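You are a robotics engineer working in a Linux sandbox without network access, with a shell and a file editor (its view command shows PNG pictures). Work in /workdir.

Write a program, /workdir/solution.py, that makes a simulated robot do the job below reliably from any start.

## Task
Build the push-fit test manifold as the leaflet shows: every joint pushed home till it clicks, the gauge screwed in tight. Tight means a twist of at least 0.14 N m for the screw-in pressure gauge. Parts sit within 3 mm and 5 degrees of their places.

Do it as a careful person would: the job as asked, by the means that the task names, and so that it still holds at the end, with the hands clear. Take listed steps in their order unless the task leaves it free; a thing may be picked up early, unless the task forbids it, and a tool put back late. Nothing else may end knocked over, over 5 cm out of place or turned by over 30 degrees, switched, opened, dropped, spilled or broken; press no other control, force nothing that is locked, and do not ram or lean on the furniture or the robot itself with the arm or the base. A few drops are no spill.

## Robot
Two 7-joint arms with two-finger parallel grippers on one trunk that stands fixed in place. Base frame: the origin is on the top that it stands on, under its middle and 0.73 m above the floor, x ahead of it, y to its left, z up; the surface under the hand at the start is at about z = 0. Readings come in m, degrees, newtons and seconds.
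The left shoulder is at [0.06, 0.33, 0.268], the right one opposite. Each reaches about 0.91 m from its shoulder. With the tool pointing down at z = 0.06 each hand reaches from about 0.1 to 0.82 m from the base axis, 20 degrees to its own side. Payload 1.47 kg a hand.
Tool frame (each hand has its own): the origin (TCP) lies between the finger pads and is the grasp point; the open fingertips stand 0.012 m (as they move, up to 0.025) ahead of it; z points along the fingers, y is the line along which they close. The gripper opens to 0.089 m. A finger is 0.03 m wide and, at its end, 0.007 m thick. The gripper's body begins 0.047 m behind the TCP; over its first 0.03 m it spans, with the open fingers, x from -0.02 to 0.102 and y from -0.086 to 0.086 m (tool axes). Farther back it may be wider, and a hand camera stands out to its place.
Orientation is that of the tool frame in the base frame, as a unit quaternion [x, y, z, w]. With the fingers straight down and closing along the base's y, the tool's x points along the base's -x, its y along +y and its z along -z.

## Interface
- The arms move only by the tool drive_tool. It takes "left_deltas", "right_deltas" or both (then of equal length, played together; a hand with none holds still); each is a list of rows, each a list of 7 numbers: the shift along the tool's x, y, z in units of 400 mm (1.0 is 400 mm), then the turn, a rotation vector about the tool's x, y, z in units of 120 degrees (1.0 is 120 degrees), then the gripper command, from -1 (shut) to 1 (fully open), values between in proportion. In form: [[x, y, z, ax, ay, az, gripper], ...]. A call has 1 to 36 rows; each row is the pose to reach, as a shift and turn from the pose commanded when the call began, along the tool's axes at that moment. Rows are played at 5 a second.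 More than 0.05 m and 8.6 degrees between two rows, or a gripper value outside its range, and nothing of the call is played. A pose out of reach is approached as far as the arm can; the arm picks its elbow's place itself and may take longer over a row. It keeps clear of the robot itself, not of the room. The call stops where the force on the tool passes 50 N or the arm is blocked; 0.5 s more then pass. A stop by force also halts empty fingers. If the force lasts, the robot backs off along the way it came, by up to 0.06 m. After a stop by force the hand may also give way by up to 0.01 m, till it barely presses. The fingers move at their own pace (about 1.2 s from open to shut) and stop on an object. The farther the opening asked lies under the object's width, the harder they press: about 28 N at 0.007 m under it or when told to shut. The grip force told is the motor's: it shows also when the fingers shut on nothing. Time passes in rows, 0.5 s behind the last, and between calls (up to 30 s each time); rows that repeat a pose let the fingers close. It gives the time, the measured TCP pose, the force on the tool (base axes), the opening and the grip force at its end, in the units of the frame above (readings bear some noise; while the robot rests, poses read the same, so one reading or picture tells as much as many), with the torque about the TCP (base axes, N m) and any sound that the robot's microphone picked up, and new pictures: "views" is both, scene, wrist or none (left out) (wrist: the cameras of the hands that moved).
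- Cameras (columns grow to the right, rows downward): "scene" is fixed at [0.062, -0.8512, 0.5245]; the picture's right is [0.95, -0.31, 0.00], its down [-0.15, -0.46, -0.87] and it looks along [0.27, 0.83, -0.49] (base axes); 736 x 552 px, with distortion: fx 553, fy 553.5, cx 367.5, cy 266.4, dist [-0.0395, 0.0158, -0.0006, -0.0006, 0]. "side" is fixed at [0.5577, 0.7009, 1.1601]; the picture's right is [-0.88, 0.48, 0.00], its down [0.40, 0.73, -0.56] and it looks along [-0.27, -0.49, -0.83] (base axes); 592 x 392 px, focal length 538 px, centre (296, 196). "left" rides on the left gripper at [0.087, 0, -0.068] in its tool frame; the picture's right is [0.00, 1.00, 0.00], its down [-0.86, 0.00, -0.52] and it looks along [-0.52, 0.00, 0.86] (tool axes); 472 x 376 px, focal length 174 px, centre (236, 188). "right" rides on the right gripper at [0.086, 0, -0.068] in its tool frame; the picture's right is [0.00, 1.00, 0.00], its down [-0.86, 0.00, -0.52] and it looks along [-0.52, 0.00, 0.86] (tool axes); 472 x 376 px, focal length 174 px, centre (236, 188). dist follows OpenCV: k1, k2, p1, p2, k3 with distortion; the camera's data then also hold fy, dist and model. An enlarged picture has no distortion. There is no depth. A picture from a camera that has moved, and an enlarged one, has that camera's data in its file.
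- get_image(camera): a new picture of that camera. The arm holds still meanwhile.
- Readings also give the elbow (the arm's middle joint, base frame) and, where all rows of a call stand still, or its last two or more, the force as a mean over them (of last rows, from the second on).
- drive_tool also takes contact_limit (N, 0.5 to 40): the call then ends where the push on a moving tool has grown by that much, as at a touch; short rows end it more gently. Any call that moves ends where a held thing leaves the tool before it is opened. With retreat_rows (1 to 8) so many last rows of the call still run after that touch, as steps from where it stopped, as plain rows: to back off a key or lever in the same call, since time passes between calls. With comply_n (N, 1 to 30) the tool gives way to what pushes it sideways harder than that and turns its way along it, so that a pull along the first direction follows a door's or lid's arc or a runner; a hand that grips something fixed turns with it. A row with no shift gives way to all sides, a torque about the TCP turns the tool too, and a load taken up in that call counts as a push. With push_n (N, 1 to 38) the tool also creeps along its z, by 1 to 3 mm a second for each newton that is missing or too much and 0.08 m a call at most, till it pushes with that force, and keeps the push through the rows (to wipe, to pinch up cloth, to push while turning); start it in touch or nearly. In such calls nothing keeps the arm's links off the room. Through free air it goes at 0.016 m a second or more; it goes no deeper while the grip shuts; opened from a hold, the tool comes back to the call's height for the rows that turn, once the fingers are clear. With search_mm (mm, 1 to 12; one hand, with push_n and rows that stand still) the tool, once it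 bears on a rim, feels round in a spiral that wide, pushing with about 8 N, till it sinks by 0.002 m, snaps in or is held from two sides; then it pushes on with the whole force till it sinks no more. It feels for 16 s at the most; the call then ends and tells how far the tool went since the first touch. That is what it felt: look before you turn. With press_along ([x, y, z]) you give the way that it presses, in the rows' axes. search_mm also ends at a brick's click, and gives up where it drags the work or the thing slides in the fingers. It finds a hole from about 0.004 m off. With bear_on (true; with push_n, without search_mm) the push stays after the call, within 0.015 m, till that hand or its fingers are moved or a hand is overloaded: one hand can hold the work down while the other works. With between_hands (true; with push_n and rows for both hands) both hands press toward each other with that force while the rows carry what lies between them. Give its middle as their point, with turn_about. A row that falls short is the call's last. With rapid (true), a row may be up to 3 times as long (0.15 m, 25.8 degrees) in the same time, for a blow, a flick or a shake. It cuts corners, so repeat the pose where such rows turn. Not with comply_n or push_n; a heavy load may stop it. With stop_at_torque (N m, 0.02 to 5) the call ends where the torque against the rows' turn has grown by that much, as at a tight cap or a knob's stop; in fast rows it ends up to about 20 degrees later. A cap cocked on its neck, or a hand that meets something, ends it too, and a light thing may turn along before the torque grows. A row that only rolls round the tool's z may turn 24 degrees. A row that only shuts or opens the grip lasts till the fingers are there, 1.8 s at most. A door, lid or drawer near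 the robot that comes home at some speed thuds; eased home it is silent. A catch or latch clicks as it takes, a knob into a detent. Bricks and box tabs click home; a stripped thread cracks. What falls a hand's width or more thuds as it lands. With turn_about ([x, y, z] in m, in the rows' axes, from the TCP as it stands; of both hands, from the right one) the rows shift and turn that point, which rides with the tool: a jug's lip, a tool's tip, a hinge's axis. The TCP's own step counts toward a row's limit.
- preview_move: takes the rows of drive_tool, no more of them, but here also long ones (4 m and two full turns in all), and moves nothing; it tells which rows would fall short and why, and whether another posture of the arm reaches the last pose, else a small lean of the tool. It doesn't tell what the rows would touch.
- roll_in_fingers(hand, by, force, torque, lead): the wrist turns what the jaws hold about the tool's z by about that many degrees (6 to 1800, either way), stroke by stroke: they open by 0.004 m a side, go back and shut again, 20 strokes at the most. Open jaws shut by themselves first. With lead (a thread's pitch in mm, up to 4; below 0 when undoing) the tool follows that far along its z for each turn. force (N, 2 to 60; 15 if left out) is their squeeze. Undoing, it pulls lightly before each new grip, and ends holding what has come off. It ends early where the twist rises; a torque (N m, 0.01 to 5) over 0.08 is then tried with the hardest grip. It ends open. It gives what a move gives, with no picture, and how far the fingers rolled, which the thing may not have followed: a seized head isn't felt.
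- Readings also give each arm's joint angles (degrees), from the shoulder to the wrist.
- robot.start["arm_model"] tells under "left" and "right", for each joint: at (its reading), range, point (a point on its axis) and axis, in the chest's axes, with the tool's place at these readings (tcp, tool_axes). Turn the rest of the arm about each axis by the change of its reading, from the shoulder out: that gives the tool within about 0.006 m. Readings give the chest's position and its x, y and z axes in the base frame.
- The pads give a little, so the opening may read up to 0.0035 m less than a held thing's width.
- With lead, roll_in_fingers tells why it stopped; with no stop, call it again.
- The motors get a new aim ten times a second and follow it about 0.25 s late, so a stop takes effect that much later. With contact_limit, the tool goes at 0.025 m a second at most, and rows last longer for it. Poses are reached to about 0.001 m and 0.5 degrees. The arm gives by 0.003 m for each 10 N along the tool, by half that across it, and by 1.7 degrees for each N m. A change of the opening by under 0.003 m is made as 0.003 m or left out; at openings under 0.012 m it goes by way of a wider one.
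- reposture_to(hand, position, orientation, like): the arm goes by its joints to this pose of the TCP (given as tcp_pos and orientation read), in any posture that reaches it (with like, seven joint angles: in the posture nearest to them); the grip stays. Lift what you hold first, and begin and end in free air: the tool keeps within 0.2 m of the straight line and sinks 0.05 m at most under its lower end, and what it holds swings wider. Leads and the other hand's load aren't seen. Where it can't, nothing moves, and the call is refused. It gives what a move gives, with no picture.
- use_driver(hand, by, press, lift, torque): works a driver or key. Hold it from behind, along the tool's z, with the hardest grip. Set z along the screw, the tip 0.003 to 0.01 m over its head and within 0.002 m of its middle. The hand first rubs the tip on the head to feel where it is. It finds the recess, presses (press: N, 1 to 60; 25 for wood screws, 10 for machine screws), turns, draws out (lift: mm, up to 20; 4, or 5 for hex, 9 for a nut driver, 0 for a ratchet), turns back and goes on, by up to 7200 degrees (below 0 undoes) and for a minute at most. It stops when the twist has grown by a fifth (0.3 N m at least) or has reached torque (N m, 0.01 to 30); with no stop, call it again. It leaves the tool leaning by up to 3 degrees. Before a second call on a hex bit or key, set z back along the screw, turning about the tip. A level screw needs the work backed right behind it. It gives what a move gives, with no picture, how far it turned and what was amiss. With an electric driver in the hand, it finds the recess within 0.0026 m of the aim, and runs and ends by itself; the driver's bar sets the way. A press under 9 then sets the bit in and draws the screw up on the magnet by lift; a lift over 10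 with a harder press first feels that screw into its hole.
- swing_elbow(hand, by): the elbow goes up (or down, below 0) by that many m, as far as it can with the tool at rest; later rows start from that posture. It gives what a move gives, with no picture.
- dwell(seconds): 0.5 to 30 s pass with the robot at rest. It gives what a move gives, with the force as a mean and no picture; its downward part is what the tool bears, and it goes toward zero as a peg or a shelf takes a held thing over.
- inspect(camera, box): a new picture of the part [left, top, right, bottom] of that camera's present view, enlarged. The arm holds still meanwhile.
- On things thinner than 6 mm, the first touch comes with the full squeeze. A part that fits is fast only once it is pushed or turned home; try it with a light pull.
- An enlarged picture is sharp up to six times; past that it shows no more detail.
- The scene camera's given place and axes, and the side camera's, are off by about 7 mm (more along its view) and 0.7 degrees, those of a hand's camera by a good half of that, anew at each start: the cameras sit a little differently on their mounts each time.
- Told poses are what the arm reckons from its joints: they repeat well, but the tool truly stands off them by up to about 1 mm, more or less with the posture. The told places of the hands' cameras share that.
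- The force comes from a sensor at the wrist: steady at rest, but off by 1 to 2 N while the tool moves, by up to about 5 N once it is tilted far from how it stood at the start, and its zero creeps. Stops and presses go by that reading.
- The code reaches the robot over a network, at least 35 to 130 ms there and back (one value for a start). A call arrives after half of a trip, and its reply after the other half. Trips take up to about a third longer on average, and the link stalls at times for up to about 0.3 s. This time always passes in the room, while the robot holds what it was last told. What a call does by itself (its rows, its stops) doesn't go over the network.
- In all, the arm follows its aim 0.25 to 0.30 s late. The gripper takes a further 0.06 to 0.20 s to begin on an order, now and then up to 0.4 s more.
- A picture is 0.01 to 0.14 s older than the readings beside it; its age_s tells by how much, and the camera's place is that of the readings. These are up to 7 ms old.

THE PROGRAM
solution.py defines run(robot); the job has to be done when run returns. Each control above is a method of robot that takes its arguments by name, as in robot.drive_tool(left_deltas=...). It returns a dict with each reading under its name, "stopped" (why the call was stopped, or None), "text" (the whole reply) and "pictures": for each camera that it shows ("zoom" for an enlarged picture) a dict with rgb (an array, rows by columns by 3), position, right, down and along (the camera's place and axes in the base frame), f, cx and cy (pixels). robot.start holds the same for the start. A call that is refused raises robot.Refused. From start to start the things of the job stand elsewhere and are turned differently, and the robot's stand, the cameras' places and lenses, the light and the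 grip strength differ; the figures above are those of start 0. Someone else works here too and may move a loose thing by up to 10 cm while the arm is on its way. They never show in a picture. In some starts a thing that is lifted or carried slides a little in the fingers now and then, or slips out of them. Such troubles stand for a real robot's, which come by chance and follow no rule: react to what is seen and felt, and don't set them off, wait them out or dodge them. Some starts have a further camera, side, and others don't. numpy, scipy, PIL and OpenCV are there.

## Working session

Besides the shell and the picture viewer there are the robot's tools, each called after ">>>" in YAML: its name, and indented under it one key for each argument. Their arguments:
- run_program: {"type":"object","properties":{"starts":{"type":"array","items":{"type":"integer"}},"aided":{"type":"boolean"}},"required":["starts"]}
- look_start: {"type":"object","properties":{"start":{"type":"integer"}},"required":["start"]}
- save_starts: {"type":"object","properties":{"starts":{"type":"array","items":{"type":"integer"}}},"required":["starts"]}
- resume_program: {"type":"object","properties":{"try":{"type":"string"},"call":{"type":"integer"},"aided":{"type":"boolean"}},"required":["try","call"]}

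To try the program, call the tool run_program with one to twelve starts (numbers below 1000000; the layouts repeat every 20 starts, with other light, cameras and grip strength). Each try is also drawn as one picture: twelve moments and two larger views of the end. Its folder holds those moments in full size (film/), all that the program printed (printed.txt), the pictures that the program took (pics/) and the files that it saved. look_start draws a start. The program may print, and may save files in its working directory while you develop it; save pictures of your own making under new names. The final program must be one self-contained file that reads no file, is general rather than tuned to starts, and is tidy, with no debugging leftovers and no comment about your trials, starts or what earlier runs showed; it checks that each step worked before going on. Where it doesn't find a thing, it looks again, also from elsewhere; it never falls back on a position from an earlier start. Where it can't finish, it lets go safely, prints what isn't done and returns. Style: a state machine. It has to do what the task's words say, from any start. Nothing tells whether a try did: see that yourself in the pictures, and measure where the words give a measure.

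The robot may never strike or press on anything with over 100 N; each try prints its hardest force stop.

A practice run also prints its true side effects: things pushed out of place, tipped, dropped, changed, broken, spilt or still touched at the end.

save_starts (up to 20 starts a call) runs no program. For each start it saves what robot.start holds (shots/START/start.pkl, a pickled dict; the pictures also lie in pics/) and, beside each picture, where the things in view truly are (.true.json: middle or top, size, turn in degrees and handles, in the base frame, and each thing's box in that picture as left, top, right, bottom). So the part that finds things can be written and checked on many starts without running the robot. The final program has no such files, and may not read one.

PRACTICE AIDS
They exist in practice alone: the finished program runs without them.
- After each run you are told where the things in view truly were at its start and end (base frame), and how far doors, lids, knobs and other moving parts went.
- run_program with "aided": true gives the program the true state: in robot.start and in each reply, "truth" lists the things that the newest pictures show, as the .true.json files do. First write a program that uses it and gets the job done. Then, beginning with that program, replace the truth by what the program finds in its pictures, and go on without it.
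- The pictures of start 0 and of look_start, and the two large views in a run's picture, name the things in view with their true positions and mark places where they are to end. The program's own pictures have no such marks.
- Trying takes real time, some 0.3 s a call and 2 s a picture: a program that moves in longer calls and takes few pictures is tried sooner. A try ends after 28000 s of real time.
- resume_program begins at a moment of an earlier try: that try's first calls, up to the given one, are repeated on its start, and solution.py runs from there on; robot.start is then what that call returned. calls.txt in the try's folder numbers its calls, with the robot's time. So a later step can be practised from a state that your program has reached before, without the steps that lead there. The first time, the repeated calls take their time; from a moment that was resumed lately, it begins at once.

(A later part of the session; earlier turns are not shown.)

```bash
cd /workdir; cat src/60_hand.py
```

```text
# ---------------------------------------------------------------------------
# The hands: commands, readings and pictures
# ---------------------------------------------------------------------------

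RISE = 0.035        # the way out from a part leads up by this much, then back along the fingers


def way_out(poses, distance):
    return lifted(poses, min(distance, RISE)) @ shift(z=-max(distance - RISE, 0))


class Link:
    """Passes calls to the robot and keeps the newest readings."""

    def __init__(self, robot):
        self.robot, self.reading, self.clicks = robot, dict(robot.start), 0

    def call(self, control, **arguments):
        try:
            reply = getattr(self.robot, control)(**arguments)
        except self.robot.Refused as refusal:
            raise NoWay(f'{control} was refused: {refusal}') from refusal
        self.reading.update(reply)
        heard = [line for line in reply['text'].splitlines() if line.startswith('heard')]
        self.clicks += any('snap' in line or 'click' in line for line in heard)
        return reply


def as_piece(solid, colour, spare=0):
    x, y, z = (solid.half + solid.bulge) / MM + spare
    if solid.bulge:
        return lathe(colour, (-z, 0.5 * x), (-0.5 * z, x), (0.5 * z, x), (z, 0.5 * x), sides=10, at=solid.pose)
    if solid.round:
        return lathe(colour, (-z, x), (z, x), sides=14, at=solid.pose)
    return block(colour, (-x, x), (-y, y), (-z, z), at=solid.pose)


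def finger_solids(side, opening):
    """A finger's pad, the block behind it and the room that its links take, in the tool frame."""
    half, tip = opening / 2 / MM, fingertip(opening) / MM
    return [box((-15, 15), side * np.array([half, half + 7]), (tip - 39, tip)),
            box((-9, 9), side * np.array([half + 1, half + 14]), (tip - 50, tip - 9)),
            box((-16, 16), side * np.array([half + 2, 90]), (-70, tip - 35))]


class GripUnknown(Unknown):
    def __init__(self, hand, shifts, turns, anchor):
        super().__init__(hand, 'in_tool', shifts, turns, anchor)
        self.tool = hand.pose

    def put(self, amounts):
        super().put(amounts)
        self.owner.load.pose = self.tool @ self.owner.in_tool


class Hand:
    def __init__(self, link, side):
        self.link, self.side, self.other = link, side, None
        self.arm, self.lens = Arm(link.reading, side), Lens()
        picture = link.reading['pictures'][side]
        self.focal, self.centre = picture['f'], np.array([picture['cx'], picture['cy']])
        self.picture_size = np.array(picture['rgb'].shape[1::-1])
        self.aim = self.pose                # the pose last commanded
        self.opening = FULL_OPENING         # the opening last commanded
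        self.rest = None                    # the posture in which it waits, out of the other's way
        self.load = self.in_tool = None     # the held part and its pose in the tool frame
        self.span = 0.0                     # the held part's width between the pads
        self.entered = None                 # the move that it is in the middle of
        self.idle_force = np.zeros(3)       # what the force sensor reads in free air

    def read(self, name):
        return np.array(self.link.reading[f'{self.side}_{name}'])

    @property
    def pose(self):
        return frame(self.read('tcp_pos'), Rotation.from_quat(self.read('orientation')).as_matrix())

    @property
    def posture(self):
        return np.radians(self.read('joint angles'))

    @property
    def width(self):
        return float(self.read('width'))

    @property
    def force(self):
        return self.read('contact_force') - self.idle_force

    def tare(self):
        self.idle_force = self.read('contact_force')

    def is_near(self, move):
        return (np.linalg.norm((self.pose - move.above)[:3, 3]) < 0.03 and np.abs(self.posture - move.posture).max() < 0.6
                and np.linalg.norm(rotation_vector(inverse(self.pose) @ move.above)) < 22)

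    def holds(self):
        return self.load is not None and self.width > self.span - 0.007

    def confirm_hold(self):
        if not self.holds():
            raise Setback(f'the {self.load.name} slipped out')

    def spheres(self):
        gripper = gripper_spheres(self.width)
        return gripper if self.load is None else np.vstack([gripper, load_spheres(self.load, self.in_tool)])

    def solids(self, posture=None, spare=SELF_GAP):
        """This arm as an obstacle for the other: its column and links, and as the last three its fingers."""
        posture = self.posture if posture is None else posture
        centres, radii = self.arm.spheres(posture)
        bulky = gripper_spheres(self.width)
        bulky = np.vstack([bulky[bulky[:, 3] > 0.02], [(0, y, -0.015 - 0.4 * abs(y), 0.043) for y in (-0.05, 0, 0.05)]])
        centres, radii = np.vstack([centres, place_spheres(self.arm.tcp(posture), bulky)]), np.r_[radii, bulky[:, 3]]
        radii[:5] += spare      # the others are generous as they are
        return ((self.arm.berth if spare else self.arm.column)
                + [Solid(shift(*centre), np.zeros(3), False, radius) for centre, radius in zip(centres, radii)])

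    def update(self):
        if self.load is not None:
            self.load.pose = self.pose @ self.in_tool

    def play(self, poses, **options):
        """Plays the poses as rows. Says whether they were played to the end."""
        back, grip = inverse(self.aim), float(np.clip(2 * self.opening / FULL_OPENING - 1, -1, 1))
        rows = [[*((back @ pose)[:3, 3] / 0.4).tolist(), *(rotation_vector(back @ pose) / 120).tolist(), grip]
                for pose in poses]
        reply = self.link.call('drive_tool', **{f'{self.side}_deltas': rows}, **options)
        whole = not reply['stopped'] and 'out of reach' not in reply['text']
        self.aim = poses[-1] if whole and 'push_n' not in options else self.pose
        self.update()
        return whole

    def move(self, goal, stride=0.04, rest=0, **options):
        """Goes straight to the goal, by the stride each row, and rests there for so many rows."""
        start = self.aim
        way, twist = goal[:3, 3] - start[:3, 3], np.radians(rotation_vector(inverse(start) @ goal))
        count = max(1, int(np.ceil(max(np.linalg.norm(way) / stride, np.degrees(np.linalg.norm(twist)) / 8))))
        poses = [shift(*way * share) @ start @ nudge(np.r_[0, 0, 0, twist * share])
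                 for share in np.r_[np.arange(1, count + 1) / count, np.ones(rest)]]
        batch = max(1, min(36, int(170 / max(np.degrees(np.linalg.norm(twist)) / count, 1))))
        return all(self.play(poses[first:first + batch], **options) for first in range(0, len(poses), batch))

    def go(self, goal, **options):
        """A move that has to arrive."""
        if not self.move(goal, **options):
            raise Setback(f'the {self.side} hand was stopped short: {self.link.reading["stopped"] or "out of reach"}')

    def roll(self, **options):
        """Rolls what is between the fingers. Gives the reason why that stopped, or None."""
        reply = self.link.call('roll_in_fingers', hand=self.side, **options)
        self.aim, self.opening = self.pose, self.width
        return reply['stopped']

    def reposture(self, posture, pose):
        reply = self.link.call('reposture_to', hand=self.side, position=pose[:3, 3].tolist(),
                               orientation=Rotation.from_matrix(pose[:3, :3]).as_quat().tolist(),
                               like=np.degrees(posture).tolist())
        self.aim = self.pose if reply['stopped'] else pose
        self.update()
        if reply['stopped']:
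            raise Setback(f'the {self.side} arm was stopped on its way: {reply["stopped"]}')

    def back_out(self):
        """Leaves the move that it is in: straight up, then back along the fingers."""
        move, self.entered = self.entered, None
        rise = min(move.above[2, 3], move.goal[2, 3] + RISE) - self.pose[2, 3]
        return (rise < 0.002 or self.move(lifted(self.aim, rise), stride=0.007)) and self.move(move.above, stride=0.02)

    def set_opening(self, opening):
        if abs(opening - self.opening) > 0.001:
            self.opening = opening
            self.play([self.aim])

    def take(self, part, grasp):
        """Shuts the fingers. The pads lay the part's axis along them and centre it, or lie flat on its lever."""
        self.set_opening(0)
        if abs(self.width + 0.001 - grasp.width) > 0.0045:
            raise Setback(f'the fingers closed to {self.width / MM:.0f} mm on the {part.name}')
        in_tool, aside, self.span = inverse(self.pose) @ part.pose, grasp.aside, grasp.width
        axis = in_tool[:3, 2]
        if abs(axis[1]) < 0.7:
            held = carry(in_tool, UP * (-in_tool[:3, 3] @ axis))
            swing = nudge(np.r_[0, 0, 0, np.cross(axis, unit(axis * (1, 0, 1)))])
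            in_tool = shift(*held * (1, 0, 1)) @ swing @ shift(*-held) @ in_tool
            if aside:
                in_tool = in_tool @ turn('z', bearing(in_tool[1, :2] * np.sign(in_tool[1, 0]))) @ shift(x=-aside)
        self.load, self.in_tool, part.front, part.sunk = part, in_tool, 2, 0
        self.update()

    def grip_unknown(self, shifts, turns):
        """How the load sits in the fingers: it can slide and turn between the pads, but hardly across them."""
        axis = self.in_tool[:3, 2]
        if abs(axis[1]) > 0.7:
            return GripUnknown(self, (shifts, 0.5, shifts), (0.25, turns, 0.25), np.eye(4))
        anchor = turn('y', np.degrees(np.arctan2(axis[0], axis[2])))
        anchor[:3, 3] = carry(self.in_tool, UP * (-self.in_tool[:3, 3] @ axis))
        return GripUnknown(self, (shifts, 0.5, shifts), (0, turns, 10), anchor)

    def find_load(self, views, others):
        """Fits the held part to the views. Gives how far it has slid, which is only as far as they bear out."""
        part, before, ends = self.load, self.in_tool, np.outer((0, self.load.length), UP)

        def slide():
            return np.linalg.norm(carry(self.in_tool, ends) - carry(before, ends), axis=1)

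        def attempt(start, shifts, turns, widths):
            self.in_tool = start
            self.update()
            support = np.mean(fit([(view, part) for view in views], [self.grip_unknown(shifts, turns)], others, widths))
            return support - min(12 * slide().mean(), 0.12), support, self.in_tool

        middle = carry(before, ends.mean(0))
        sight = unit((middle - CAMERA_IN_TOOL[:3, 3]) * (1, 0, 1))
        fits = [attempt(before, 3, 4, (2.5, 1.2, 0.6, 0.3)), attempt(before, 5, 10, (5, 2.5, 1.2, 0.6, 0.3))]
        fits += [attempt(shift(*depth * MM * sight) @ before, 1.5, 1.5, (1.2, 0.6, 0.3))
                 for depth in ((0, -3, 3, -6, 6) if len(views) > 1 else (0,))]
        if best(fits)[1] < 0.5:
            fits += [attempt(before @ shift(z=along), 4, 8, (3, 1.2, 0.6, 0.3)) for along in (-0.02, -0.01, 0.01, 0.02)]
        self.in_tool = best(fits)[2]
        depth = (carry(self.in_tool, ends.mean(0)) - middle) @ sight
        if len(views) == 1 and abs(depth) < 0.004:      # one picture tells depth no better than that
            self.in_tool = shift(*-depth * sight) @ self.in_tool
        self.update()
        return slide().max()

    def let_go(self, opening=None):
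        """Counts the load as gone, and opens the fingers if an opening is given."""
        if self.load is not None:
            self.load.front = 0
        self.load = self.in_tool = None
        self.set_opening(opening or self.opening)

    def gripper_seen_from(self, eye):
        """The fingers, before or behind what they hold, and the housing."""
        pose, bodies = self.pose, []
        for side in (-1, 1):
            *pad, links = map(as_piece, finger_solids(side, self.width), ('black', 'black', 'hidden'))
            beside = side * carry(inverse(pose), eye)[1] / (self.width / 2 + 0.001)
            bodies += [Body('finger', pad, [], pose=pose, front=3 if beside > 1 else 1),
                       Body('links', [links], [], pose=pose, front=3 if beside > -1 else 1)]
        return bodies + [Body('housing', [block('hidden', (-25, 25), (-54, 54), (-64, -42))], [], pose=pose, front=3)]

    def scenery(self):
        """What this hand's camera sees of the robot."""
        solids = MAST + self.solids(spare=0)[:len(self.arm.column) + 6] + self.other.solids(spare=0)[:-3]
        robot = Body('robot', [as_piece(solid, 'hidden', 8) for solid in solids], [], pose=np.eye(4))
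        eye = (self.pose @ CAMERA_IN_TOOL)[:3, 3]
        own = [replace(body, front=4) if self.load is None else body for body in self.gripper_seen_from(eye)]
        return [robot] + self.other.gripper_seen_from(eye) + own

    def zoom(self, box):
        return self.link.call('inspect', camera=self.side, box=[int(edge) for edge in box])['pictures']['zoom']

    def look(self, points, border):
        """An enlarged picture that takes in the points and a border (m) round them."""
        local = carry(inverse(self.pose @ CAMERA_IN_TOOL @ self.lens.correction), np.atleast_2d(points))
        depths = np.maximum(local[:, 2:], 0.02)
        pixels, spare = self.centre + self.focal * local[:, :2] / depths, self.focal * border / depths
        low, high = (pixels - spare).min(0), (pixels + spare).max(0)
        size = self.picture_size * np.clip(((high - low) / self.picture_size).max(), 1 / 6, 1)
        corner = np.clip((low + high - size) / 2, 0, self.picture_size - size)
        return View.of(self.zoom(np.r_[corner, corner + size]), self.lens, self.scenery())

    def overview(self, scale=3):
        """The whole picture, with its upper middle pieced together from enlarged ones."""
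        picture = self.link.call('get_image', camera=self.side)['pictures'][self.side]
        if not self.lens.white.any():
            ahead = np.array([(x, y, 0) for x in np.arange(0.12, 0.42, 0.004) for y in np.arange(-0.5, 0.5, 0.004)])
            pixels = View.of(picture, self.lens).project(ahead).astype(int)
            self.lens.balance(picture['rgb'], pixels[((pixels > 0) & (pixels < self.picture_size)).all(1)])
        whole = cv2.resize(picture['rgb'], None, fx=scale, fy=scale, interpolation=cv2.INTER_CUBIC).astype(np.float32)
        tile = self.picture_size // scale
        for column, row in itertools.product((-1, 0), (0, 1)):
            corner = np.array([self.picture_size[0] // 2 + column * tile[0], row * tile[1]])
            sharp = self.zoom(np.r_[corner, corner + tile])
            ratio = scale * picture['f'] / sharp['f']
            offset = (scale * np.array([picture['cx'], picture['cy']]) - 0.5
                      - ratio * (np.array([sharp['cx'], sharp['cy']]) - 0.5))
            patch = cv2.warpAffine(sharp['rgb'].astype(np.float32), np.c_[ratio * np.eye(2), offset], whole.shape[1::-1],
                                   borderMode=cv2.BORDER_REPLICATE)
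            area = np.s_[scale * corner[1]:scale * (corner[1] + tile[1]), scale * corner[0]:scale * (corner[0] + tile[0])]
            whole[area] = patch[area] * np.median(whole[area] / np.maximum(patch[area], 1))
        enlarged = {key: scale * picture[key] for key in ('f', 'cx', 'cy')}
        return View.of({**picture, **enlarged, 'rgb': whole}, self.lens, self.scenery())
```

```bash
cd /workdir; cat src/70_planner.py
```

```text
# ---------------------------------------------------------------------------
# Planning: how to hold a part, with which hand, and from which side to mount it
# ---------------------------------------------------------------------------

LIFT = 0.10         # how long the way out from a part is
HOVER = 0.015       # the gap between a held part and its joint while they are lined up
DRAW_BACK = 0.05    # how far the fingers draw back from a mounted part
STAGING, AWKWARD = 2.8, 4.0     # the cost of setting a part down on the way, and of a move that is hard to get to


@dataclass(eq=False)
class Grasp:
    pose: np.ndarray    # the tool in the part's frame, before any roll about the part's axis
    width: float
    pitch: float        # the tool's pitch when the part stands upright; None if it holds the part's two ends
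    cost: float
    aside: float = 0.0  # how far the pads' middle stands off the axis when one pad lies on the lever


@dataclass
class Move:
    """A hand's way to a goal: by its joints to a posture above, and from there straight down."""
    hand: Hand
    goal: np.ndarray
    above: np.ndarray
    posture: np.ndarray
    cost: float
    opening: float = 0.0
    grasp: Grasp = None
    then: 'Move' = None     # for a pick: the mounting or setting down that can follow it
    staging: bool = False   # for a pick: the part has to be set down and taken anew

    def is_like(self, others):
        return any(other.hand is self.hand and np.abs(self.posture - other.posture).max() < 0.5 for other in others)

    def follow(self, part, planned):
        """Goes along with the part from its planned pose to its present one. Gives how far, in metres and degrees."""
        change = (part.pose if has_lever(part) else rolled_like(part.pose, planned)) @ inverse(planned)
        self.goal, self.above = change @ self.goal, way_out(change @ self.goal, LIFT)
        return np.linalg.norm(carry(change, part.middle()) - part.middle()), np.linalg.norm(rotation_vector(change))


def cheapest_first(moves):
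    return sorted(moves, key=lambda move: move.cost)


def grasps_of(part):
    """Ways to lay the pads on the part. The bite is how far a pad reaches past the part's axis."""
    grasps, steps = [], np.arange(-50, 50, 0.5)
    for (first, last, radius, aside), pitch in itertools.product(part.grips, range(-180, 180, 15)):
        tip, upright = fingertip(2 * radius * MM) / MM, tool_pose((0, 0, 0), 0, pitch)
        axis, side = upright[2, :3], upright[0, :3] * (1 if upright[0, 2] >= 0 else -1)
        farthest = max(np.dot(side, (x, 0, z)) for x in (-15, 15) for z in (tip, tip - 37))
        for bite in sorted({min(15, part.radius / MM - 1.8), min(15, max(5.7, part.radius / MM - 5)), 15, 20}):
            line = side * (farthest - bite) + np.outer(steps, axis)
            chord = line[(np.abs(line[:, 0]) <= 15) & (line[:, 2] <= tip) & (line[:, 2] >= tip - 37)]
            half = len(chord) / 4
            for height in np.arange(first - 10, last + 14.1, max(2.0, (last - first) / 15)) if half else ():
                low, high = max(height - half, first), min(height + half, last)
                if high - low >= 9:
                    origin = chord.mean(0) - height * axis
                    cost = 0.4 * (1 - min(high - low, 20) / 20) + 0.006 * (low + high) / 2 + 0.015 * abs(bite - 15)
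                    cost += 0.003 * abs(height - (low + high) / 2)
                    grasps.append(Grasp(upright @ shift(*-origin * MM), 2 * radius * MM, pitch, cost, aside * MM))
    if part.length < 0.076 and not is_gauge(part):
        across = shift(z=part.length / 2) @ turn('y', -90) @ turn('z', 90) @ shift(z=-fingertip(part.length))
        for bite, off in itertools.product((part.radius - 0.002, part.radius / 2, 0.002), np.arange(-12, 13, 4) * MM):
            grasps.append(Grasp(across @ shift(x=off, z=bite), part.length, None, 1.0 - 10 * bite + 40 * abs(off)))
    return grasps


def downward(tools):
    """Which tool poses suit work on the table: fingers well down, and closing nearly level."""
    return (tools[..., 2, 2] < -0.55) & (np.abs(tools[..., 2, 1]) < 0.38)


def rolls_of(pose):
    """Rolls about a part's axis; for a lying part, one of them turns its x straight up."""
    first = bearing(pose[2, :2]) if abs(pose[2, 2]) < 0.9 else -bearing(pose[:2, 0]) * np.sign(pose[2, 2])
    return np.array([turn('z', first + roll) for roll in range(0, 360, 15)])


def nearby(solids, place, distance):
    return [solid for solid in solids if gap([solid], place[None], 0.0, distance) < distance]


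def eye_point(target, azimuth, slant, distance):
    return target + distance * (turn('z', azimuth) @ turn('y', slant))[:3, 2]


def in_sight(solids, eyes, points, beyond, margin):
    """For each eye, whether its line to the point is clear, from so far beyond the point on."""
    lengths = np.linalg.norm(eyes - points, axis=1)
    steps = np.geomspace(beyond + 0.02, lengths + 0.02, 40).T - 0.02
    return gap(solids, np.reshape(points, (-1, 1, 3)) + steps[..., None] * unit(eyes - points)[:, None], margin, 0.005) > 0


class Planner:
    def __init__(self, bench, hands):
        self.bench, self.hands = bench, hands
        self.grasps = {name: grasps_of(part) for name, part in bench.parts.items()}
        self.random = np.random.default_rng(1)
        self.failed, self.barred = [], []       # moves that have failed once, and those not to be tried again
        self.awkward = []                       # moves with no easy way to them

    def note_failure(self, move):
        (self.barred if move.is_like(self.failed) else self.failed).append(move)

    def start_afresh(self):
        self.failed, self.barred, self.awkward = [], [], []

    def obstacles(self, hand, *without):
        """The other arm counts where it rests, or, if it holds a part, with room to mount it and draw back."""
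        other = hand.other
        solids = self.bench.solids(*without)
        if other.load is None:
            return solids + other.solids(other.rest)
        seated = lifted(other.pose, -HOVER - 0.025)
        postures, _ = other.arm.solve(np.array([seated, seated @ shift(z=-DRAW_BACK)]), np.array([other.posture] * 2))
        return solids + [solid for posture in (other.posture, *postures) for solid in other.solids(posture)]

    def reach(self, hand, goals, costs, lift, opening, load=None, without=(), margin=0.0, draw_back=0.0):
        """The feasible moves to the goals, cheapest first. The load's spheres count only above the goal."""
        if not len(goals):
            return []
        arm, solids, gripper = hand.arm, self.obstacles(hand, *without), gripper_spheres(opening)
        postures, index = arm.postures_for(goals)
        stations = [(goals, gripper)] + [(goals @ shift(z=-draw_back), gripper)] * (draw_back > 0)
        loaded = gripper if load is None else np.vstack([gripper, load])
        stations += [(way_out(goals, height), loaded) for height in (RISE, (RISE + lift) / 2, lift) if RISE <= height <= lift]
        stations += [(way_out(goals, lift), loaded)] * (0 < lift < RISE)
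        strain, room = np.zeros(len(index)), np.ones(len(index))
        for poses, spheres in stations:
            if not len(index):
                return []
            before, (postures, arrived) = postures, arm.solve(poses[index], postures, 4)
            clearance = arm.clearance(postures, solids, spheres)
            keep = arrived & arm.comfortable(postures) & (clearance > margin) & (np.abs(postures - before).max(1) < 0.45)
            strain, room = np.maximum(strain, arm.strain(postures))[keep], np.minimum(room, clearance)[keep]
            postures, index, clearance = postures[keep], index[keep], clearance[keep]
        total = np.asarray(costs)[index] + strain + 15 * np.maximum(0, 0.02 - clearance)
        total += 0.06 * np.abs(postures - hand.posture).max(1) + 30 * np.maximum(0, 0.008 - room) * (load is not None)
        moves = [Move(hand, goals[k], way_out(goals[k], lift), posture, cost, opening, k)
                 for k, posture, cost in zip(index, postures, total)]
        for move in moves:
            move.cost += AWKWARD * move.is_like(self.awkward)
        return cheapest_first(move for move in moves if not move.is_like(self.barred))

    def is_easy(self, pick, part):
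        """Whether ways to the pick and on from it are found without much trying. Notes a move that has none."""
        hand, held = pick.hand, load_spheres(part, inverse(pick.goal) @ part.pose)
        for start, move, spheres, without in (
                (hand.rest, pick, gripper_spheres(pick.opening), ()),
                (pick.posture, pick.then, np.vstack([gripper_spheres(pick.grasp.width), held]), (part,))):
            finder = Wayfinder(hand.arm, np.array([start, move.posture]), self.obstacles(hand, *without), spheres, 0.02)
            if not move.is_like(self.awkward) and finder.find(self.random, 50, True) is None:
                self.awkward.append(move)
                return False
        return True

    def perch(self, hand, x, ys):
        """A move to high above the table on the hand's own side, at the first of the distances ys that will do."""
        outward = np.sign(hand.arm.shoulder[1])
        goals = np.array([tool_pose((x, outward * y, height), outward * yaw, 14)
                          for y in ys for height in (0.43, 0.47) for yaw in (15, 30, 45)])
        moves = self.reach(hand, goals, 0.1 * np.arange(len(goals)), 0, FULL_OPENING, margin=0.01)
        if not moves:
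            raise NoWay(f'no place for the {hand.side} hand to wait')
        return moves[0]

    def mountings(self, hand, part, in_part, width):
        """Moves that bring a part, held by the tool pose in_part, over its joint and down into it."""
        joint, opening, turns = self.bench.joint(part), min(width + 0.012, FULL_OPENING), np.arange(-180, 180, 15)
        tools = np.array([joint.place(-joint.depth, joint.heading + angle) @ in_part for angle in turns])
        solids, free = nearby(self.bench.solids(part), joint.mouth, 0.35), np.ones(len(tools), bool)
        for gripper in (gripper_spheres(width), gripper_spheres(opening)):
            free &= gap(solids, place_spheres(tools, gripper), gripper[:, 3]) > 0.002
        costs = has_lever(part) * (0.5 * (turns != 0) + np.abs(turns) / 200)
        return self.reach(hand, tools[free], costs[free], joint.depth + HOVER, opening,
                          load_spheres(part, inverse(in_part)), (part,), 0.001, DRAW_BACK)

    def pressings(self, part):
        """Moves that bring shut fingers down on the top of a part that stands in its joint."""
        goals = np.array([tool_pose(part.point(part.length + fingertip(0)), yaw) for yaw in range(0, 360, 15)])
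        moves = [move for hand in self.hands
                 for move in self.reach(hand, goals, np.zeros(len(goals)), 0.06, 0.0, without=(part,), margin=0.004)]
        return cheapest_first(moves)

    def turning_picks(self, part, angle):
        """Moves that take a mounted part and leave room to turn it about its axis by the angle."""
        grasps = [grasp for grasp in self.grasps[part.name] if grasp.pitch is not None and not grasp.aside
                  and abs(grasp.pitch) <= (45 if has_lever(part) else 0)]
        moves = []
        for move in self.picks(part, part.pose, grasps, lambda grasp, _: abs(grasp.pitch) / 100)[:150]:
            arm, in_part, postures = move.hand.arm, inverse(part.pose) @ move.goal, move.posture[None]
            arc = [part.pose @ turn('z', step) @ in_part for step in np.linspace(0, angle, 2 + int(abs(angle) / 8))]
            solids, gripper = self.obstacles(move.hand, part), gripper_spheres(move.opening)
            for pose in [way_out(move.goal, RISE)] + arc + [way_out(arc[-1], height) for height in (RISE, LIFT)]:
                postures, arrived = arm.solve(pose[None], postures, 5)
                if not (arrived[0] and arm.comfortable(postures)[0] and arm.clearance(postures, solids, gripper)[0] > 0.004):
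                    break
            else:
                moves.append(move)
            if len(moves) == 3:
                break
        return moves

    def clear_grasps(self, part, pose, grasps):
        """For a part at the pose: (cost, grasp, tool pose, opening) of the best grasp for each tool direction."""
        rolls = rolls_of(pose)
        asides = np.array([grasp.aside for grasp in grasps])[:, None]
        tools = pose @ rolls[None] @ np.array([grasp.pose for grasp in grasps])[:, None]
        tools[..., :3, 3] += asides[..., None] * pose[:3, 0]
        which, roll = np.nonzero(downward(tools) & ((asides == 0) | (np.abs(tools[..., :3, 1] @ pose[:3, 0]) > 0.88)))
        tools, middle = tools[which, roll], carry(pose, [0, 0, part.length / 2])
        widths = np.array([grasp.width for grasp in grasps])[which]
        own = [solid.moved(pose) for solid in part.solids]
        columns = [solid for hand in self.hands for solid in hand.arm.berth]
        table, *others = self.bench.solids(part) + columns
        others = nearby(others, middle, 0.3)
        costs, openings = np.full(len(tools), np.inf), np.zeros(len(tools))
        for width in np.unique(widths):
            closed = gripper_spheres(width + 0.002)
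            alive = np.flatnonzero(widths == width)
            centres = place_spheres(tools[alive], closed)
            alive = alive[(gap(own, centres, closed[:, 3]) > 0) & (gap([table], centres, closed[:, 3]) > 0.001)]
            centres = place_spheres(tools[alive], closed)
            alive = alive[gap(others, centres, closed[:, 3]) > 0.0005]
            for spare, penalty in ((0.010, 0.0), (0.006, 0.15), (0.0035, 0.4), (0.002, 0.9)):
                opening = min(width + 2 * spare, FULL_OPENING)
                gripper = gripper_spheres(opening)
                clearance = np.minimum.reduce([gap(others + own, place_spheres(lifted(tools[alive], height), gripper),
                                                   gripper[:, 3]) + 0.1 * height for height in (0, 0.012, 0.03)])
                cost = np.where(clearance > 0.0008, penalty + np.maximum(0, 0.004 - clearance) * 150, np.inf)
                better = cost < costs[alive]
                costs[alive[better]], openings[alive[better]] = cost[better], opening
                alive = alive[costs[alive] > 0.15]
        costs += np.array([grasp.cost for grasp in grasps])[which] + 2.0 * np.abs(tools[:, 2, 1])
        wide = gripper_spheres(FULL_OPENING)    # the robot keeps clear of itself as if its fingers stood wide open
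        costs += 150 * (0.01 - gap(nearby(columns, middle, 0.3), place_spheres(tools, wide), wide[:, 3], 0.01))
        best = {}
        for k in np.argsort(costs)[:np.isfinite(costs).sum()]:
            grasp = grasps[which[k]]
            best.setdefault((grasp.pitch, grasp.aside, roll[k]), (costs[k], grasp, tools[k], openings[k]))
        return list(best.values())

    def picks(self, part, pose, grasps, extra_cost):
        """Moves that take the part at the pose by one of the grasps, cheapest first."""
        choices = self.clear_grasps(part, pose, grasps) if grasps else []
        moves = []
        for hand, opening in itertools.product(self.hands, {choice[3] for choice in choices}):
            some = [choice for choice in choices if choice[3] == opening]
            costs = [cost + extra_cost(grasp, tool) for cost, grasp, tool, _ in some]
            for move in self.reach(hand, np.array([choice[2] for choice in some]), costs, LIFT, opening, without=(part,)):
                move.grasp = some[move.grasp][1]
                move.cost -= 0.35 * hand.is_near(move)
                moves.append(move)
        return cheapest_first(moves)

    def direct_pick(self, part, pose):
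        """The best way to take the part at the pose so that the same hand can mount it, or None."""
        joint, limit = self.bench.joint(part), 0 if is_gauge(part) else 90
        headings = joint.heading + np.arange(0, 360, 45)
        grasps = [grasp for grasp in self.grasps[part.name] if grasp.pitch is not None and abs(grasp.pitch) <= limit]
        tools = np.array([[joint.place(-joint.depth, heading) @ grasp.pose for heading in headings] for grasp in grasps])
        solids, roomy = nearby(self.bench.solids(part), joint.mouth, 0.12), np.zeros(len(grasps), bool)
        for width in {grasp.width for grasp in grasps}:
            some, closed = np.array([grasp.width == width for grasp in grasps]), gripper_spheres(width)
            roomy[some] = (gap(solids, place_spheres(tools[some], closed), closed[:, 3]) > 0.004).any(1)
        standing = abs(pose[2, 2]) > 0.7

        def tilt_cost(grasp, _):
            return abs(grasp.pitch) / 40 if standing else min(abs(grasp.pitch + 50) / 120, 0.4)

        picks, mountings = [], {}
        for move in self.picks(part, pose, list(itertools.compress(grasps, roomy)), tilt_cost):
            if any(pick.cost < move.cost for pick in picks) or len(mountings) > 24:
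                break
            in_part = inverse(pose) @ move.goal if has_lever(part) else move.grasp.pose
            key = move.hand, in_part.round(3).tobytes()
            if key not in mountings:
                mountings[key] = self.mountings(move.hand, part, in_part, move.grasp.width)[:1]
            picks += [replace(move, cost=move.cost + then.cost, then=then) for then in mountings[key]]
        return min(picks, key=lambda pick: pick.cost, default=None)

    def staging_spots(self, part):
        """Free places on the table, the roomiest first."""
        solids = self.bench.solids(part)[1:] + [solid for hand in self.hands for solid in hand.arm.column]
        places = np.array([(x, y, 0.003) for x in np.arange(0.12, 0.6, 0.02) for y in np.arange(-0.56, 0.57, 0.02)])
        places = places[[self.bench.on_table(place, 0.1) for place in places]]
        room = gap(solids, places[:, None], 0.0, 0.11)
        reach = np.min([np.abs(np.linalg.norm((places - hand.arm.shoulder)[:, :2], axis=1) - 0.4)
                        for hand in self.hands], axis=0)
        spots = []
        for k in np.argsort(0.15 * reach - room):
            if room[k] > 0.05 and all(np.linalg.norm(places[k] - other) > 0.15 for other in spots):
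                spots.append(places[k])
        return spots[:5]

    def placings(self, hand, part, in_part, width, spots):
        """Moves that set a part, held by the tool pose in_part, down at one of the spots."""
        stances = [stance for place in spots for stance in self.bench.staged_stances(part, place)]
        levered, opening = has_lever(part), min(width + 0.016, FULL_OPENING)
        poses = np.reshape([stance @ roll for stance in stances for roll in rolls_of(stance)], (-1, 4, 4))
        tools, gripper = poses @ in_part, gripper_spheres(opening)
        keep = downward(tools) & (np.abs(tools[:, 2, 1]) < 0.13) & ((poses[:, 2, 0] > -0.3) | (not levered))
        poses, tools = poses[keep], tools[keep]
        keep = gap(self.bench.solids(part), place_spheres(tools, gripper), gripper[:, 3]) > -0.001
        poses, tools = poses[keep], tools[keep]
        costs = 1 + tools[:, 2, 2] + levered * np.abs(poses[:, 2, 0]) + 0.5 * (poses[:, 2, 2] < 0.7)
        return self.reach(hand, tools, costs, LIFT, opening, load_spheres(part, inverse(in_part)), (part,), -0.001)

    def lowerings(self, hand, spots, fall):
        """Moves that bring the held part down however it sits in the fingers, so that it sinks so far at most when let go."""
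        part, opening = hand.load, min(hand.span + 0.016, FULL_OPENING)
        load = load_spheres(part, hand.in_tool)
        spheres = np.vstack([gripper_spheres(opening), gripper_spheres(hand.span), load])
        tools = np.reshape([tool_pose(place, yaw, pitch) for place in spots
                            for yaw in range(0, 360, 45) for pitch in range(-54, 55, 6)], (-1, 4, 4))
        tools[:, 2, 3] -= (place_spheres(tools, spheres)[..., 2] - spheres[:, 3]).min(1)
        falls = (tools @ hand.in_tool @ shift(z=part.length / 2))[:, 2, 3] - part.radius
        keep = falls < min(fall, falls.min(initial=1) + 0.005)
        return self.reach(hand, tools[keep], 100 * falls[keep], LIFT, opening, load, (part,), -0.001)

    def stagings(self, hand, fall=0.012):
        """Moves that set the held part down: in one of its stances, or else with a short fall."""
        spots = self.staging_spots(hand.load)
        return self.placings(hand, hand.load, inverse(hand.in_tool), hand.span, spots) or self.lowerings(hand, spots, fall)

    def useful_stagings(self, hand):
        """Moves that set the held part down so that some hand can take and mount it at its turn, the best first."""
        tried, useful, moves = [], [], self.stagings(hand)
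        for move in moves:
            pose = move.goal @ hand.in_tool
            if any(np.linalg.norm(pose[:3, 3] - other[:3, 3]) < 0.07 and pose[:3, 2] @ other[:3, 2] > 0.8 for other in tried):
                continue
            tried.append(pose)
            with self.bench.at_turn_of(hand.load):
                follow_up = self.direct_pick(hand.load, pose)
                if follow_up is None and is_gauge(hand.load):
                    follow_up = self.staging_pick(hand.load, pose)
            if follow_up is not None:
                useful.append(replace(move, cost=move.cost + follow_up.cost - 0.35 * hand.is_near(move)))
            if sum(each.cost < AWKWARD for each in useful) > 2 or len(tried) > 14:
                break
        return cheapest_first(useful) or moves

    def staging_pick(self, part, pose):
        """The best way to take the part at the pose if it has to be set down and taken anew, or None."""
        def tilt_cost(grasp, tool):     # the gauge has to come nearer to standing each time
            return 1 + tool[2, 2] + (abs(grasp.pitch) / 40 if is_gauge(part) else 0)

        spots, tried = self.staging_spots(part), set()
        for move in self.picks(part, pose, self.grasps[part.name], tilt_cost):
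            if (move.hand, move.grasp) not in tried and len(tried) < 20:
                tried.add((move.hand, move.grasp))
                for then in self.placings(move.hand, part, inverse(pose) @ move.goal, move.grasp.width, spots):
                    return replace(move, cost=move.cost + STAGING, then=then, staging=True)
        return None

    def best_pick(self, part, to_mount=True):
        """The best way to take the part, to mount it or to set it down elsewhere, or None."""
        for _ in range(6):
            picks = [self.direct_pick(part, part.pose)] if to_mount else [None]
            if picks[0] is None or picks[0].cost > STAGING + 0.3:
                picks.append(self.staging_pick(part, part.pose))
            pick = min(filter(None, picks), key=lambda pick: pick.cost, default=None)
            if pick is None or self.is_easy(pick, part):
                break
        return pick

    def gets_shut_in(self, part):
        """Whether the part will be hard to take at its turn, when the parts before it stand on the manifold."""
        self.awkward.clear()
        with self.bench.at_turn_of(part):
            pick = self.best_pick(part)
        shut_in = pick is None or bool(self.awkward) or pick.cost > STAGING + 0.3
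        self.awkward.clear()
        return shut_in

    def aimings(self, hand, target, eyes, costs):
        """Moves that bring the hand's camera to one of the eyes, facing the target."""
        goals, totals = [], []
        for eye, cost in zip(eyes, costs):
            azimuth, slant = bearing(eye - target), np.degrees(np.arccos(unit(eye - target)[2]))
            for yaw, pitch, more in ((180, 19 - slant, 0), (180, 38 - slant, 0.15), (0, 15 + slant, 0.15)):
                goals.append(tool_pose(eye, azimuth + yaw, pitch) @ shift(*-CAMERA_IN_TOOL[:3, 3]))
                totals.append(cost + more)
        return self.reach(hand, np.array(goals), totals, 0, max(hand.opening, 0.04), margin=0.018)

    def viewpoints(self, hand, target, distance, azimuths, slants):
        """Moves that give a clear view of the target; the first azimuths and slants are preferred."""
        eyes = np.array([eye_point(target, azimuth, slant, distance + more)
                         for azimuth in azimuths for slant in slants for more in (0, 0.08)])
        costs = np.array([0.02 * i + 0.1 * j + more
                          for i in range(len(azimuths)) for j in range(len(slants)) for more in (0, 0.4)])
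        costs += 2 * ~in_sight(self.obstacles(hand) + hand.arm.column, eyes, target, 0.05, 0.012)
        return self.aimings(hand, target, eyes, costs)

    def side_views(self, holder, joint):
        """Moves that let the free hand watch the held part and its joint from across the holder's line of sight."""
        part, watcher = holder.load, holder.other
        grid = np.array(list(itertools.product(range(0, 360, 12), (80, 68, 56, 46), (0.24, 0.33, 0.44))))
        eyes = np.array([eye_point(joint.mouth, *row) for row in grid])
        across = unit(np.cross(UP, eyes - joint.mouth))
        fingers = [solid.moved(holder.pose) for side in (-1, 1) for solid in finger_solids(side, holder.width)]
        solids = self.bench.solids(part, joint.host)[1:] + holder.solids(spare=0)[:-3] + watcher.arm.column + fingers
        radius, seen = min(part.radius, 0.012) - 0.002, {}
        for height, side in itertools.product((-HOVER - 0.004, 0.002, 0.012, part.length - 0.003), (-1, 1)):
            points = joint.mouth + (HOVER + height) * UP + side * (radius if height > 0 else 0.007) * across
            seen.setdefault(height, []).append(in_sight(solids, eyes, points, 0.002, 0.0))
        mouth, end, nut, top = (np.mean(sides, 0) for sides in seen.values())
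        crosswise = np.abs(across @ np.cross(UP, holder.pose[:3, 1]))
        worth = crosswise * mouth * (0.35 * np.sqrt(end) + 0.35 * np.sqrt(nut) + 0.3 * top)
        middle = joint.mouth + (HOVER + 0.015) * UP
        backdrops = middle + (middle - eyes) * middle[2] / (eyes - middle)[:, 2:].clip(0.01)
        plain = in_sight(self.bench.fixtures['leaflet'].placed_solids() + holder.arm.column, backdrops, middle, 0.03, 0.0)
        plain &= [self.bench.on_table(place) for place in backdrops]    # white parts show best against the table
        costs = 3 * (1 - worth) + 1.5 * grid[:, 2] + 0.005 * (80 - grid[:, 1]) + (0.1 if is_pipe(part) else 0.45) * ~plain
        return self.aimings(watcher, joint.mouth + HOVER * UP, eyes[worth > 0.15], costs[worth > 0.15])
```

```bash
cd /workdir; sed -n 1,290p src/80_job.py
```

```text
# ---------------------------------------------------------------------------
# The job
# ---------------------------------------------------------------------------

THREAD_PITCH = 1.4      # mm
TIGHT = 0.2             # N m; the task asks for 0.14 at least
HARDEST_PUSH = 37       # N
SIDEWAYS_GIVE = 0.15 * MM   # how far the arm gives for each newton across the tool
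MOST_SETBACKS = 12      # for one step


class Job:
    """A state machine: each state is a method that gives the next state, or None at the end.

    survey > calibrate > [search >] next_step
    next_step > [search >] approach > grip > set_down > next_step, for a part that would get shut in
    next_step > [search >] approach > grip [> set_down > approach > grip] > carry > align > seat
              > push or screw > release > check [> press, twist or take_out > ...] > next_step
    next_step > finish, when all is mounted and the lever has been checked once more
    A setback in any state leads to recover, and too many in one step lead to give_up.
    """

    def __init__(self, robot):
        self.link, self.bench = Link(robot), Bench()
        self.hands = right, left = Hand(self.link, 'right'), Hand(self.link, 'left')
        right.other, left.other = left, right
        self.planner = Planner(self.bench, self.hands)
        self.overviews, self.setbacks, self.presses = [], 0, 0
        self.unweighed = list(STEPS)[1:]            # parts that may yet have to be moved before the building begins
        self.sought = set()                         # parts that the last search did not find
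        self.rechecks = ['shut-off valve']          # what later steps may have disturbed
        self.part = self.joint = None               # the step in hand
        self.early = False                          # the part is only being moved, ahead of its turn
        self.hand = self.watcher = None             # who does it, and who looks on from the side
        self.view = None                            # the newest picture of the part where it lies
        self.staging = False                        # the part has to be set down and taken anew
        self.seen = None                            # the joint as the working hand finds it
        self.seated = self.fast = False             # the part stands in its joint; it has clicked or is tight

    def run(self):
        state = self.survey
        while state is not None:
            try:
                state = state()
            except Setback as setback:
                print(f'{state.__name__}: {setback}')
                self.setbacks += 1
                state = self.recover
            if self.setbacks > MOST_SETBACKS:
                self.setbacks, state = 0, self.give_up

    # ----- getting about -----

    def travel(self, move):
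        """Takes the hand along a clear way to the pose above the move's goal."""
        hand = move.hand
        hand.entered = None
        if hand.load is None:
            hand.set_opening(min(move.opening, hand.opening))
        for direct in (True, False, False):
            solids = self.bench.solids(hand.load) + hand.other.solids()
            way = hand.arm.route(hand.posture, move.posture, solids, hand.spheres(), self.planner.random, direct)
            if way is None:
                break
            with suppress(NoWay):
                for posture in way[:-1]:
                    hand.reposture(posture, hand.arm.tcp(posture))
                hand.reposture(move.posture, move.above)
                hand.opening = move.opening if hand.load is None else hand.opening
                hand.entered = move
                return hand.move(move.above)
        raise NoWay(f'no clear way for the {hand.side} arm')

    def take_first(self, moves):
        """Travels the first of the moves that has a clear way, after the other hand has made room."""
        for move in itertools.islice((move for move in moves if not move.is_like(self.planner.barred)), 4):
            with suppress(NoWay):
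                self.make_room(move.hand)
                self.travel(move)
                return move
            self.planner.barred.append(move)
        raise NoWay('no way to get a hand there')

    def rest(self, hand):
        if hand.load is None and hand.rest is not None and np.abs(hand.posture - hand.rest).max() > 0.15:
            pose = hand.arm.tcp(hand.rest)
            self.travel(Move(hand, pose, pose, hand.rest, 0, hand.opening))

    def make_room(self, hand):
        """Sends the other hand to its rest; where this one bars its way, this one goes first."""
        try:
            self.rest(hand.other)
        except NoWay:
            self.rest(hand)
            self.rest(hand.other)

    def aim_at(self, hands, target, distance, azimuths, slants):
        """Brings the camera of one of the hands near the target. Gives that hand."""
        return self.take_first(cheapest_first(
            move for hand in hands for move in self.planner.viewpoints(hand, target, distance, azimuths, slants))).hand

    # ----- states: finding things -----

    def survey(self):
        """Looks over the bench from above with both hands and finds the table and what stands fixed on it."""
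        for hand in sorted(self.hands, key=lambda hand: abs(hand.pose[1, 3])):
            self.travel(self.planner.perch(hand, 0.29 + 0.01 * (self.setbacks % 4), (0.29, 0.33, 0.25)))
        self.overviews = [hand.overview() for hand in self.hands]
        self.bench.find_table(self.overviews)
        for name in self.bench.fixtures:
            if not self.bench.find_fixture(name, self.overviews):
                raise Setback(f'the {name} was not found')
        self.bench.surveyed = True
        for hand in self.hands:
            hand.rest = self.planner.perch(hand, 0.22, (0.52, 0.48, 0.44, 0.40)).posture
        return self.calibrate

    def calibrate(self):
        """Learns how each hand's camera sits on its mount, and where the manifold is, from views of it."""
        manifold, pairs = self.bench.fixtures['manifold'], []
        tees = carry(manifold.pose, np.array([(x, y, z) for y in TEES.values() for x, z in ((0, TEE_TOP), (-31, 20))]) * MM)
        for hand, overview in zip(self.hands, self.overviews):
            outward, views = np.sign(hand.arm.shoulder[1]), [overview]
            for azimuth in (190, 280, 10):
                azimuths = outward * (azimuth + np.array([0, -15, 15, -30, 30]))
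                views.append(self.aim_at([hand], tees.mean(0), 0.27, azimuths, (19, 2, 39)).look(tees, 0.02))
            pairs += [(view, manifold) for view in views]
        for widths in ((6, 3, 1.5), (1, 0.6)):
            fit(pairs, [Unknown(hand.lens, 'correction', 4, 0.5) for hand in self.hands]
                + [Unknown(manifold, 'pose', (6, 6, 0), (0, 0, 1), manifold.pose)], [], widths)
        for name in ('board', 'rack', 'leaflet'):
            body = self.bench.fixtures[name]
            fit([(view, body) for view in self.overviews], [Unknown(body, 'pose', (8, 8, 0), (0, 0, 2), body.pose)],
                self.bench.known(), (5, 2.5, 1.2))
        for part in self.bench.missing():
            self.bench.find_part(part, self.overviews)
        self.overviews = []
        return self.search

    def next_step(self):
        bench, self.setbacks, self.presses = self.bench, 0, 0
        self.planner.start_afresh()
        self.early = False
        while self.unweighed and not self.early:
            self.part = bench.parts[self.unweighed.pop(0)]
            self.early = self.part.pose is not None and self.planner.gets_shut_in(self.part)
        if not self.early:
            to_do = [name for name in STEPS if name not in bench.mounted]
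            if not to_do + self.rechecks:
                return self.finish
            self.part = bench.parts[to_do[0] if to_do else self.rechecks.pop()]
        self.joint = bench.joint(self.part)
        self.seated = self.fast = self.part.name in bench.mounted
        return self.check if self.seated else self.search

    def search(self):
        """Looks for missing parts from close by: where they were, at the rack, then all over the table."""
        bench = self.bench
        places = [(place, (19, 2, 39)) for name, place in bench.last_seen.items() if bench.parts[name].pose is None]
        if any(map(is_pipe, bench.missing())):
            places.append((bench.fixtures['rack'].point(0.05), (44, 30)))
        grid = [np.array([x, y, 0]) for x in (0.08, 0.26, 0.44, -0.08) for y in (-0.16, 0.16, -0.36, 0.36, 0, -0.55, 0.55)]
        grid.sort(key=lambda place: np.linalg.norm(place - places[0][0]) if places else 0)
        places += [(place, (19, 2, 39)) for place in grid if bench.on_table(place)]
        for turned, (place, slants) in itertools.product((0, 150), places):
            if self.part not in bench.missing() and (turned or self.sought.issuperset(bench.missing())):
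                break
            with suppress(NoWay):
                self.search_at(place, turned + np.arange(180, 540, 30), slants)
        self.sought = set(bench.missing())
        if self.part in self.sought:
            self.setbacks += 5
            raise Setback(f'the {self.part.name} was not found')
        return self.next_step if self.part is None else self.approach

    def search_at(self, place, azimuths, slants):
        """Looks round the place, and at whatever may be a missing part there also from another side."""
        hand, leads = self.aim_at(self.hands, place, 0.3, azimuths, slants), []
        view = hand.look(place, 0.14)
        for part in self.bench.missing():
            for score, pose, _ in ranked(self.bench.sightings(part, view, True))[:2]:
                if score > FAINT:
                    middle = carry(pose, part.length / 2 * UP)
                    leads.append((score, part, middle, hand.look(middle, part.length / 2 + 0.035)))
        for _, part, middle, first in ranked(leads):
            if part.pose is None:
                azimuths = bearing(first.pose[:3, 3] - middle) + np.array([120, -120, 150, -150, 90, -90, 180, 60, -60])
                second = self.aim_at(self.hands, middle, 0.23, azimuths, (38, 28, 50)).look(middle, part.length / 2 + 0.045)
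                self.bench.pin_down(part, [first, second], middle)

    # ----- states: taking a part -----

    def approach(self):
        """Brings a hand over the part and makes sure, from close by, how the part lies."""
        part = self.part
        for _ in range(8):
            move = self.planner.best_pick(part, to_mount=not self.early)
            if move is None:
                self.planner.start_afresh()
                self.setbacks += 2
                self.bench.lose(part)
                raise NoWay(f'no way to take the {part.name}')
            with suppress(NoWay):
                self.hand, self.staging, planned = self.take_first([move]).hand, move.staging, part.pose
                self.examine()
                distance, degrees = move.follow(part, planned)
                if distance < 0.002 and degrees < 4:
                    return self.grip
                self.hand.entered = None
        raise Setback(f'the {part.name} could not be approached')

    def leniency(self):
        """A part that keeps being found again where it was is hard to make out from here; less is asked of its looks."""
        return 0.05 * max(0, self.setbacks - 2)

    def examine(self):
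        part = self.part
        self.view = self.hand.look(part.middle(), part.length / 2 + 0.03)
        if not self.bench.confirm(part, self.view, self.leniency()):
            raise Setback(f'the {part.name} is no longer where it was')

    def grip(self):
        """Goes down to the part, with a last look on the way, grips it and lifts it."""
        hand, part = self.hand, self.part
        move, planned = hand.entered, part.pose
        hand.go(way_out(move.goal, RISE), stride=0.02, rest=1)
        view = hand.look(part.middle(), part.length / 2 + 0.01)
        rating = self.bench.settle(part, view, self.view) + self.bench.resemblance(part, view)
        sideways = np.cross((part.pose - planned)[:3, 3], unit(part.middle() - view.pose[:3, 3]))
        if rating < -0.15 - 3 * self.leniency() or np.linalg.norm(sideways) > 0.005:
            part.pose = planned
            raise Setback(f'the {part.name} has moved')
        move.follow(part, planned)
        self.close_in()
        if not hand.back_out():
            raise Setback('the lift was stopped')
        self.check_load()
        return self.set_down if self.staging else self.carry

    def close_in(self):
        hand, move = self.hand, self.hand.entered
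        hand.go(lifted(move.goal, 0.028))
        if not hand.move(move.goal, stride=0.003, contact_limit=6):
            if np.linalg.norm((hand.pose - move.goal)[:3, 3]) > 0.003:
                self.planner.barred.append(move)
                raise Setback(f'the fingers met something on their way down to the {self.part.name}')
            hand.go(lifted(hand.pose, 0.001))
        hand.take(self.part, move.grasp)

    def check_load(self):
        """Makes sure that the part is still between the fingers, and finds how it sits there.
        Says whether it sits as before."""
        self.hand.confirm_hold()
        view = self.hand.look([self.part.point(0), self.part.point(self.part.length)], 0.015)
        return self.hand.find_load([view], []) < 0.0025

    def bring(self, plan):
        """Carries the part by one of the planned moves, and plans anew if it has slid on the way."""
        for _ in range(3):
            move = self.take_first(plan())
            if self.check_load():
                break
        return move

    def set_down(self):
        """Sets the part down where it can be taken the right way."""
        self.put_on_table(lambda: self.planner.useful_stagings(self.hand))
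        self.setbacks += 1
        self.examine()
        return self.next_step if self.early else self.approach

    def put_on_table(self, plan):
        hand = self.hand
        move = self.bring(plan)
        hand.go(way_out(move.goal, RISE), stride=0.02, rest=1)
        if hand.move(lifted(move.goal, 0.006), stride=0.004, contact_limit=6):
            hand.move(lifted(move.goal, -0.005), stride=0.001, contact_limit=3)
        hand.confirm_hold()
        hand.let_go(move.opening)
        hand.back_out()

    # ----- states: mounting it -----

    def carry(self):
        """Brings the part over its joint, and the free hand's camera to the side of it."""
        hand, part = self.hand, self.part
        self.bring(lambda: self.planner.mountings(hand, part, inverse(hand.in_tool), hand.span))
        self.watcher = None
```

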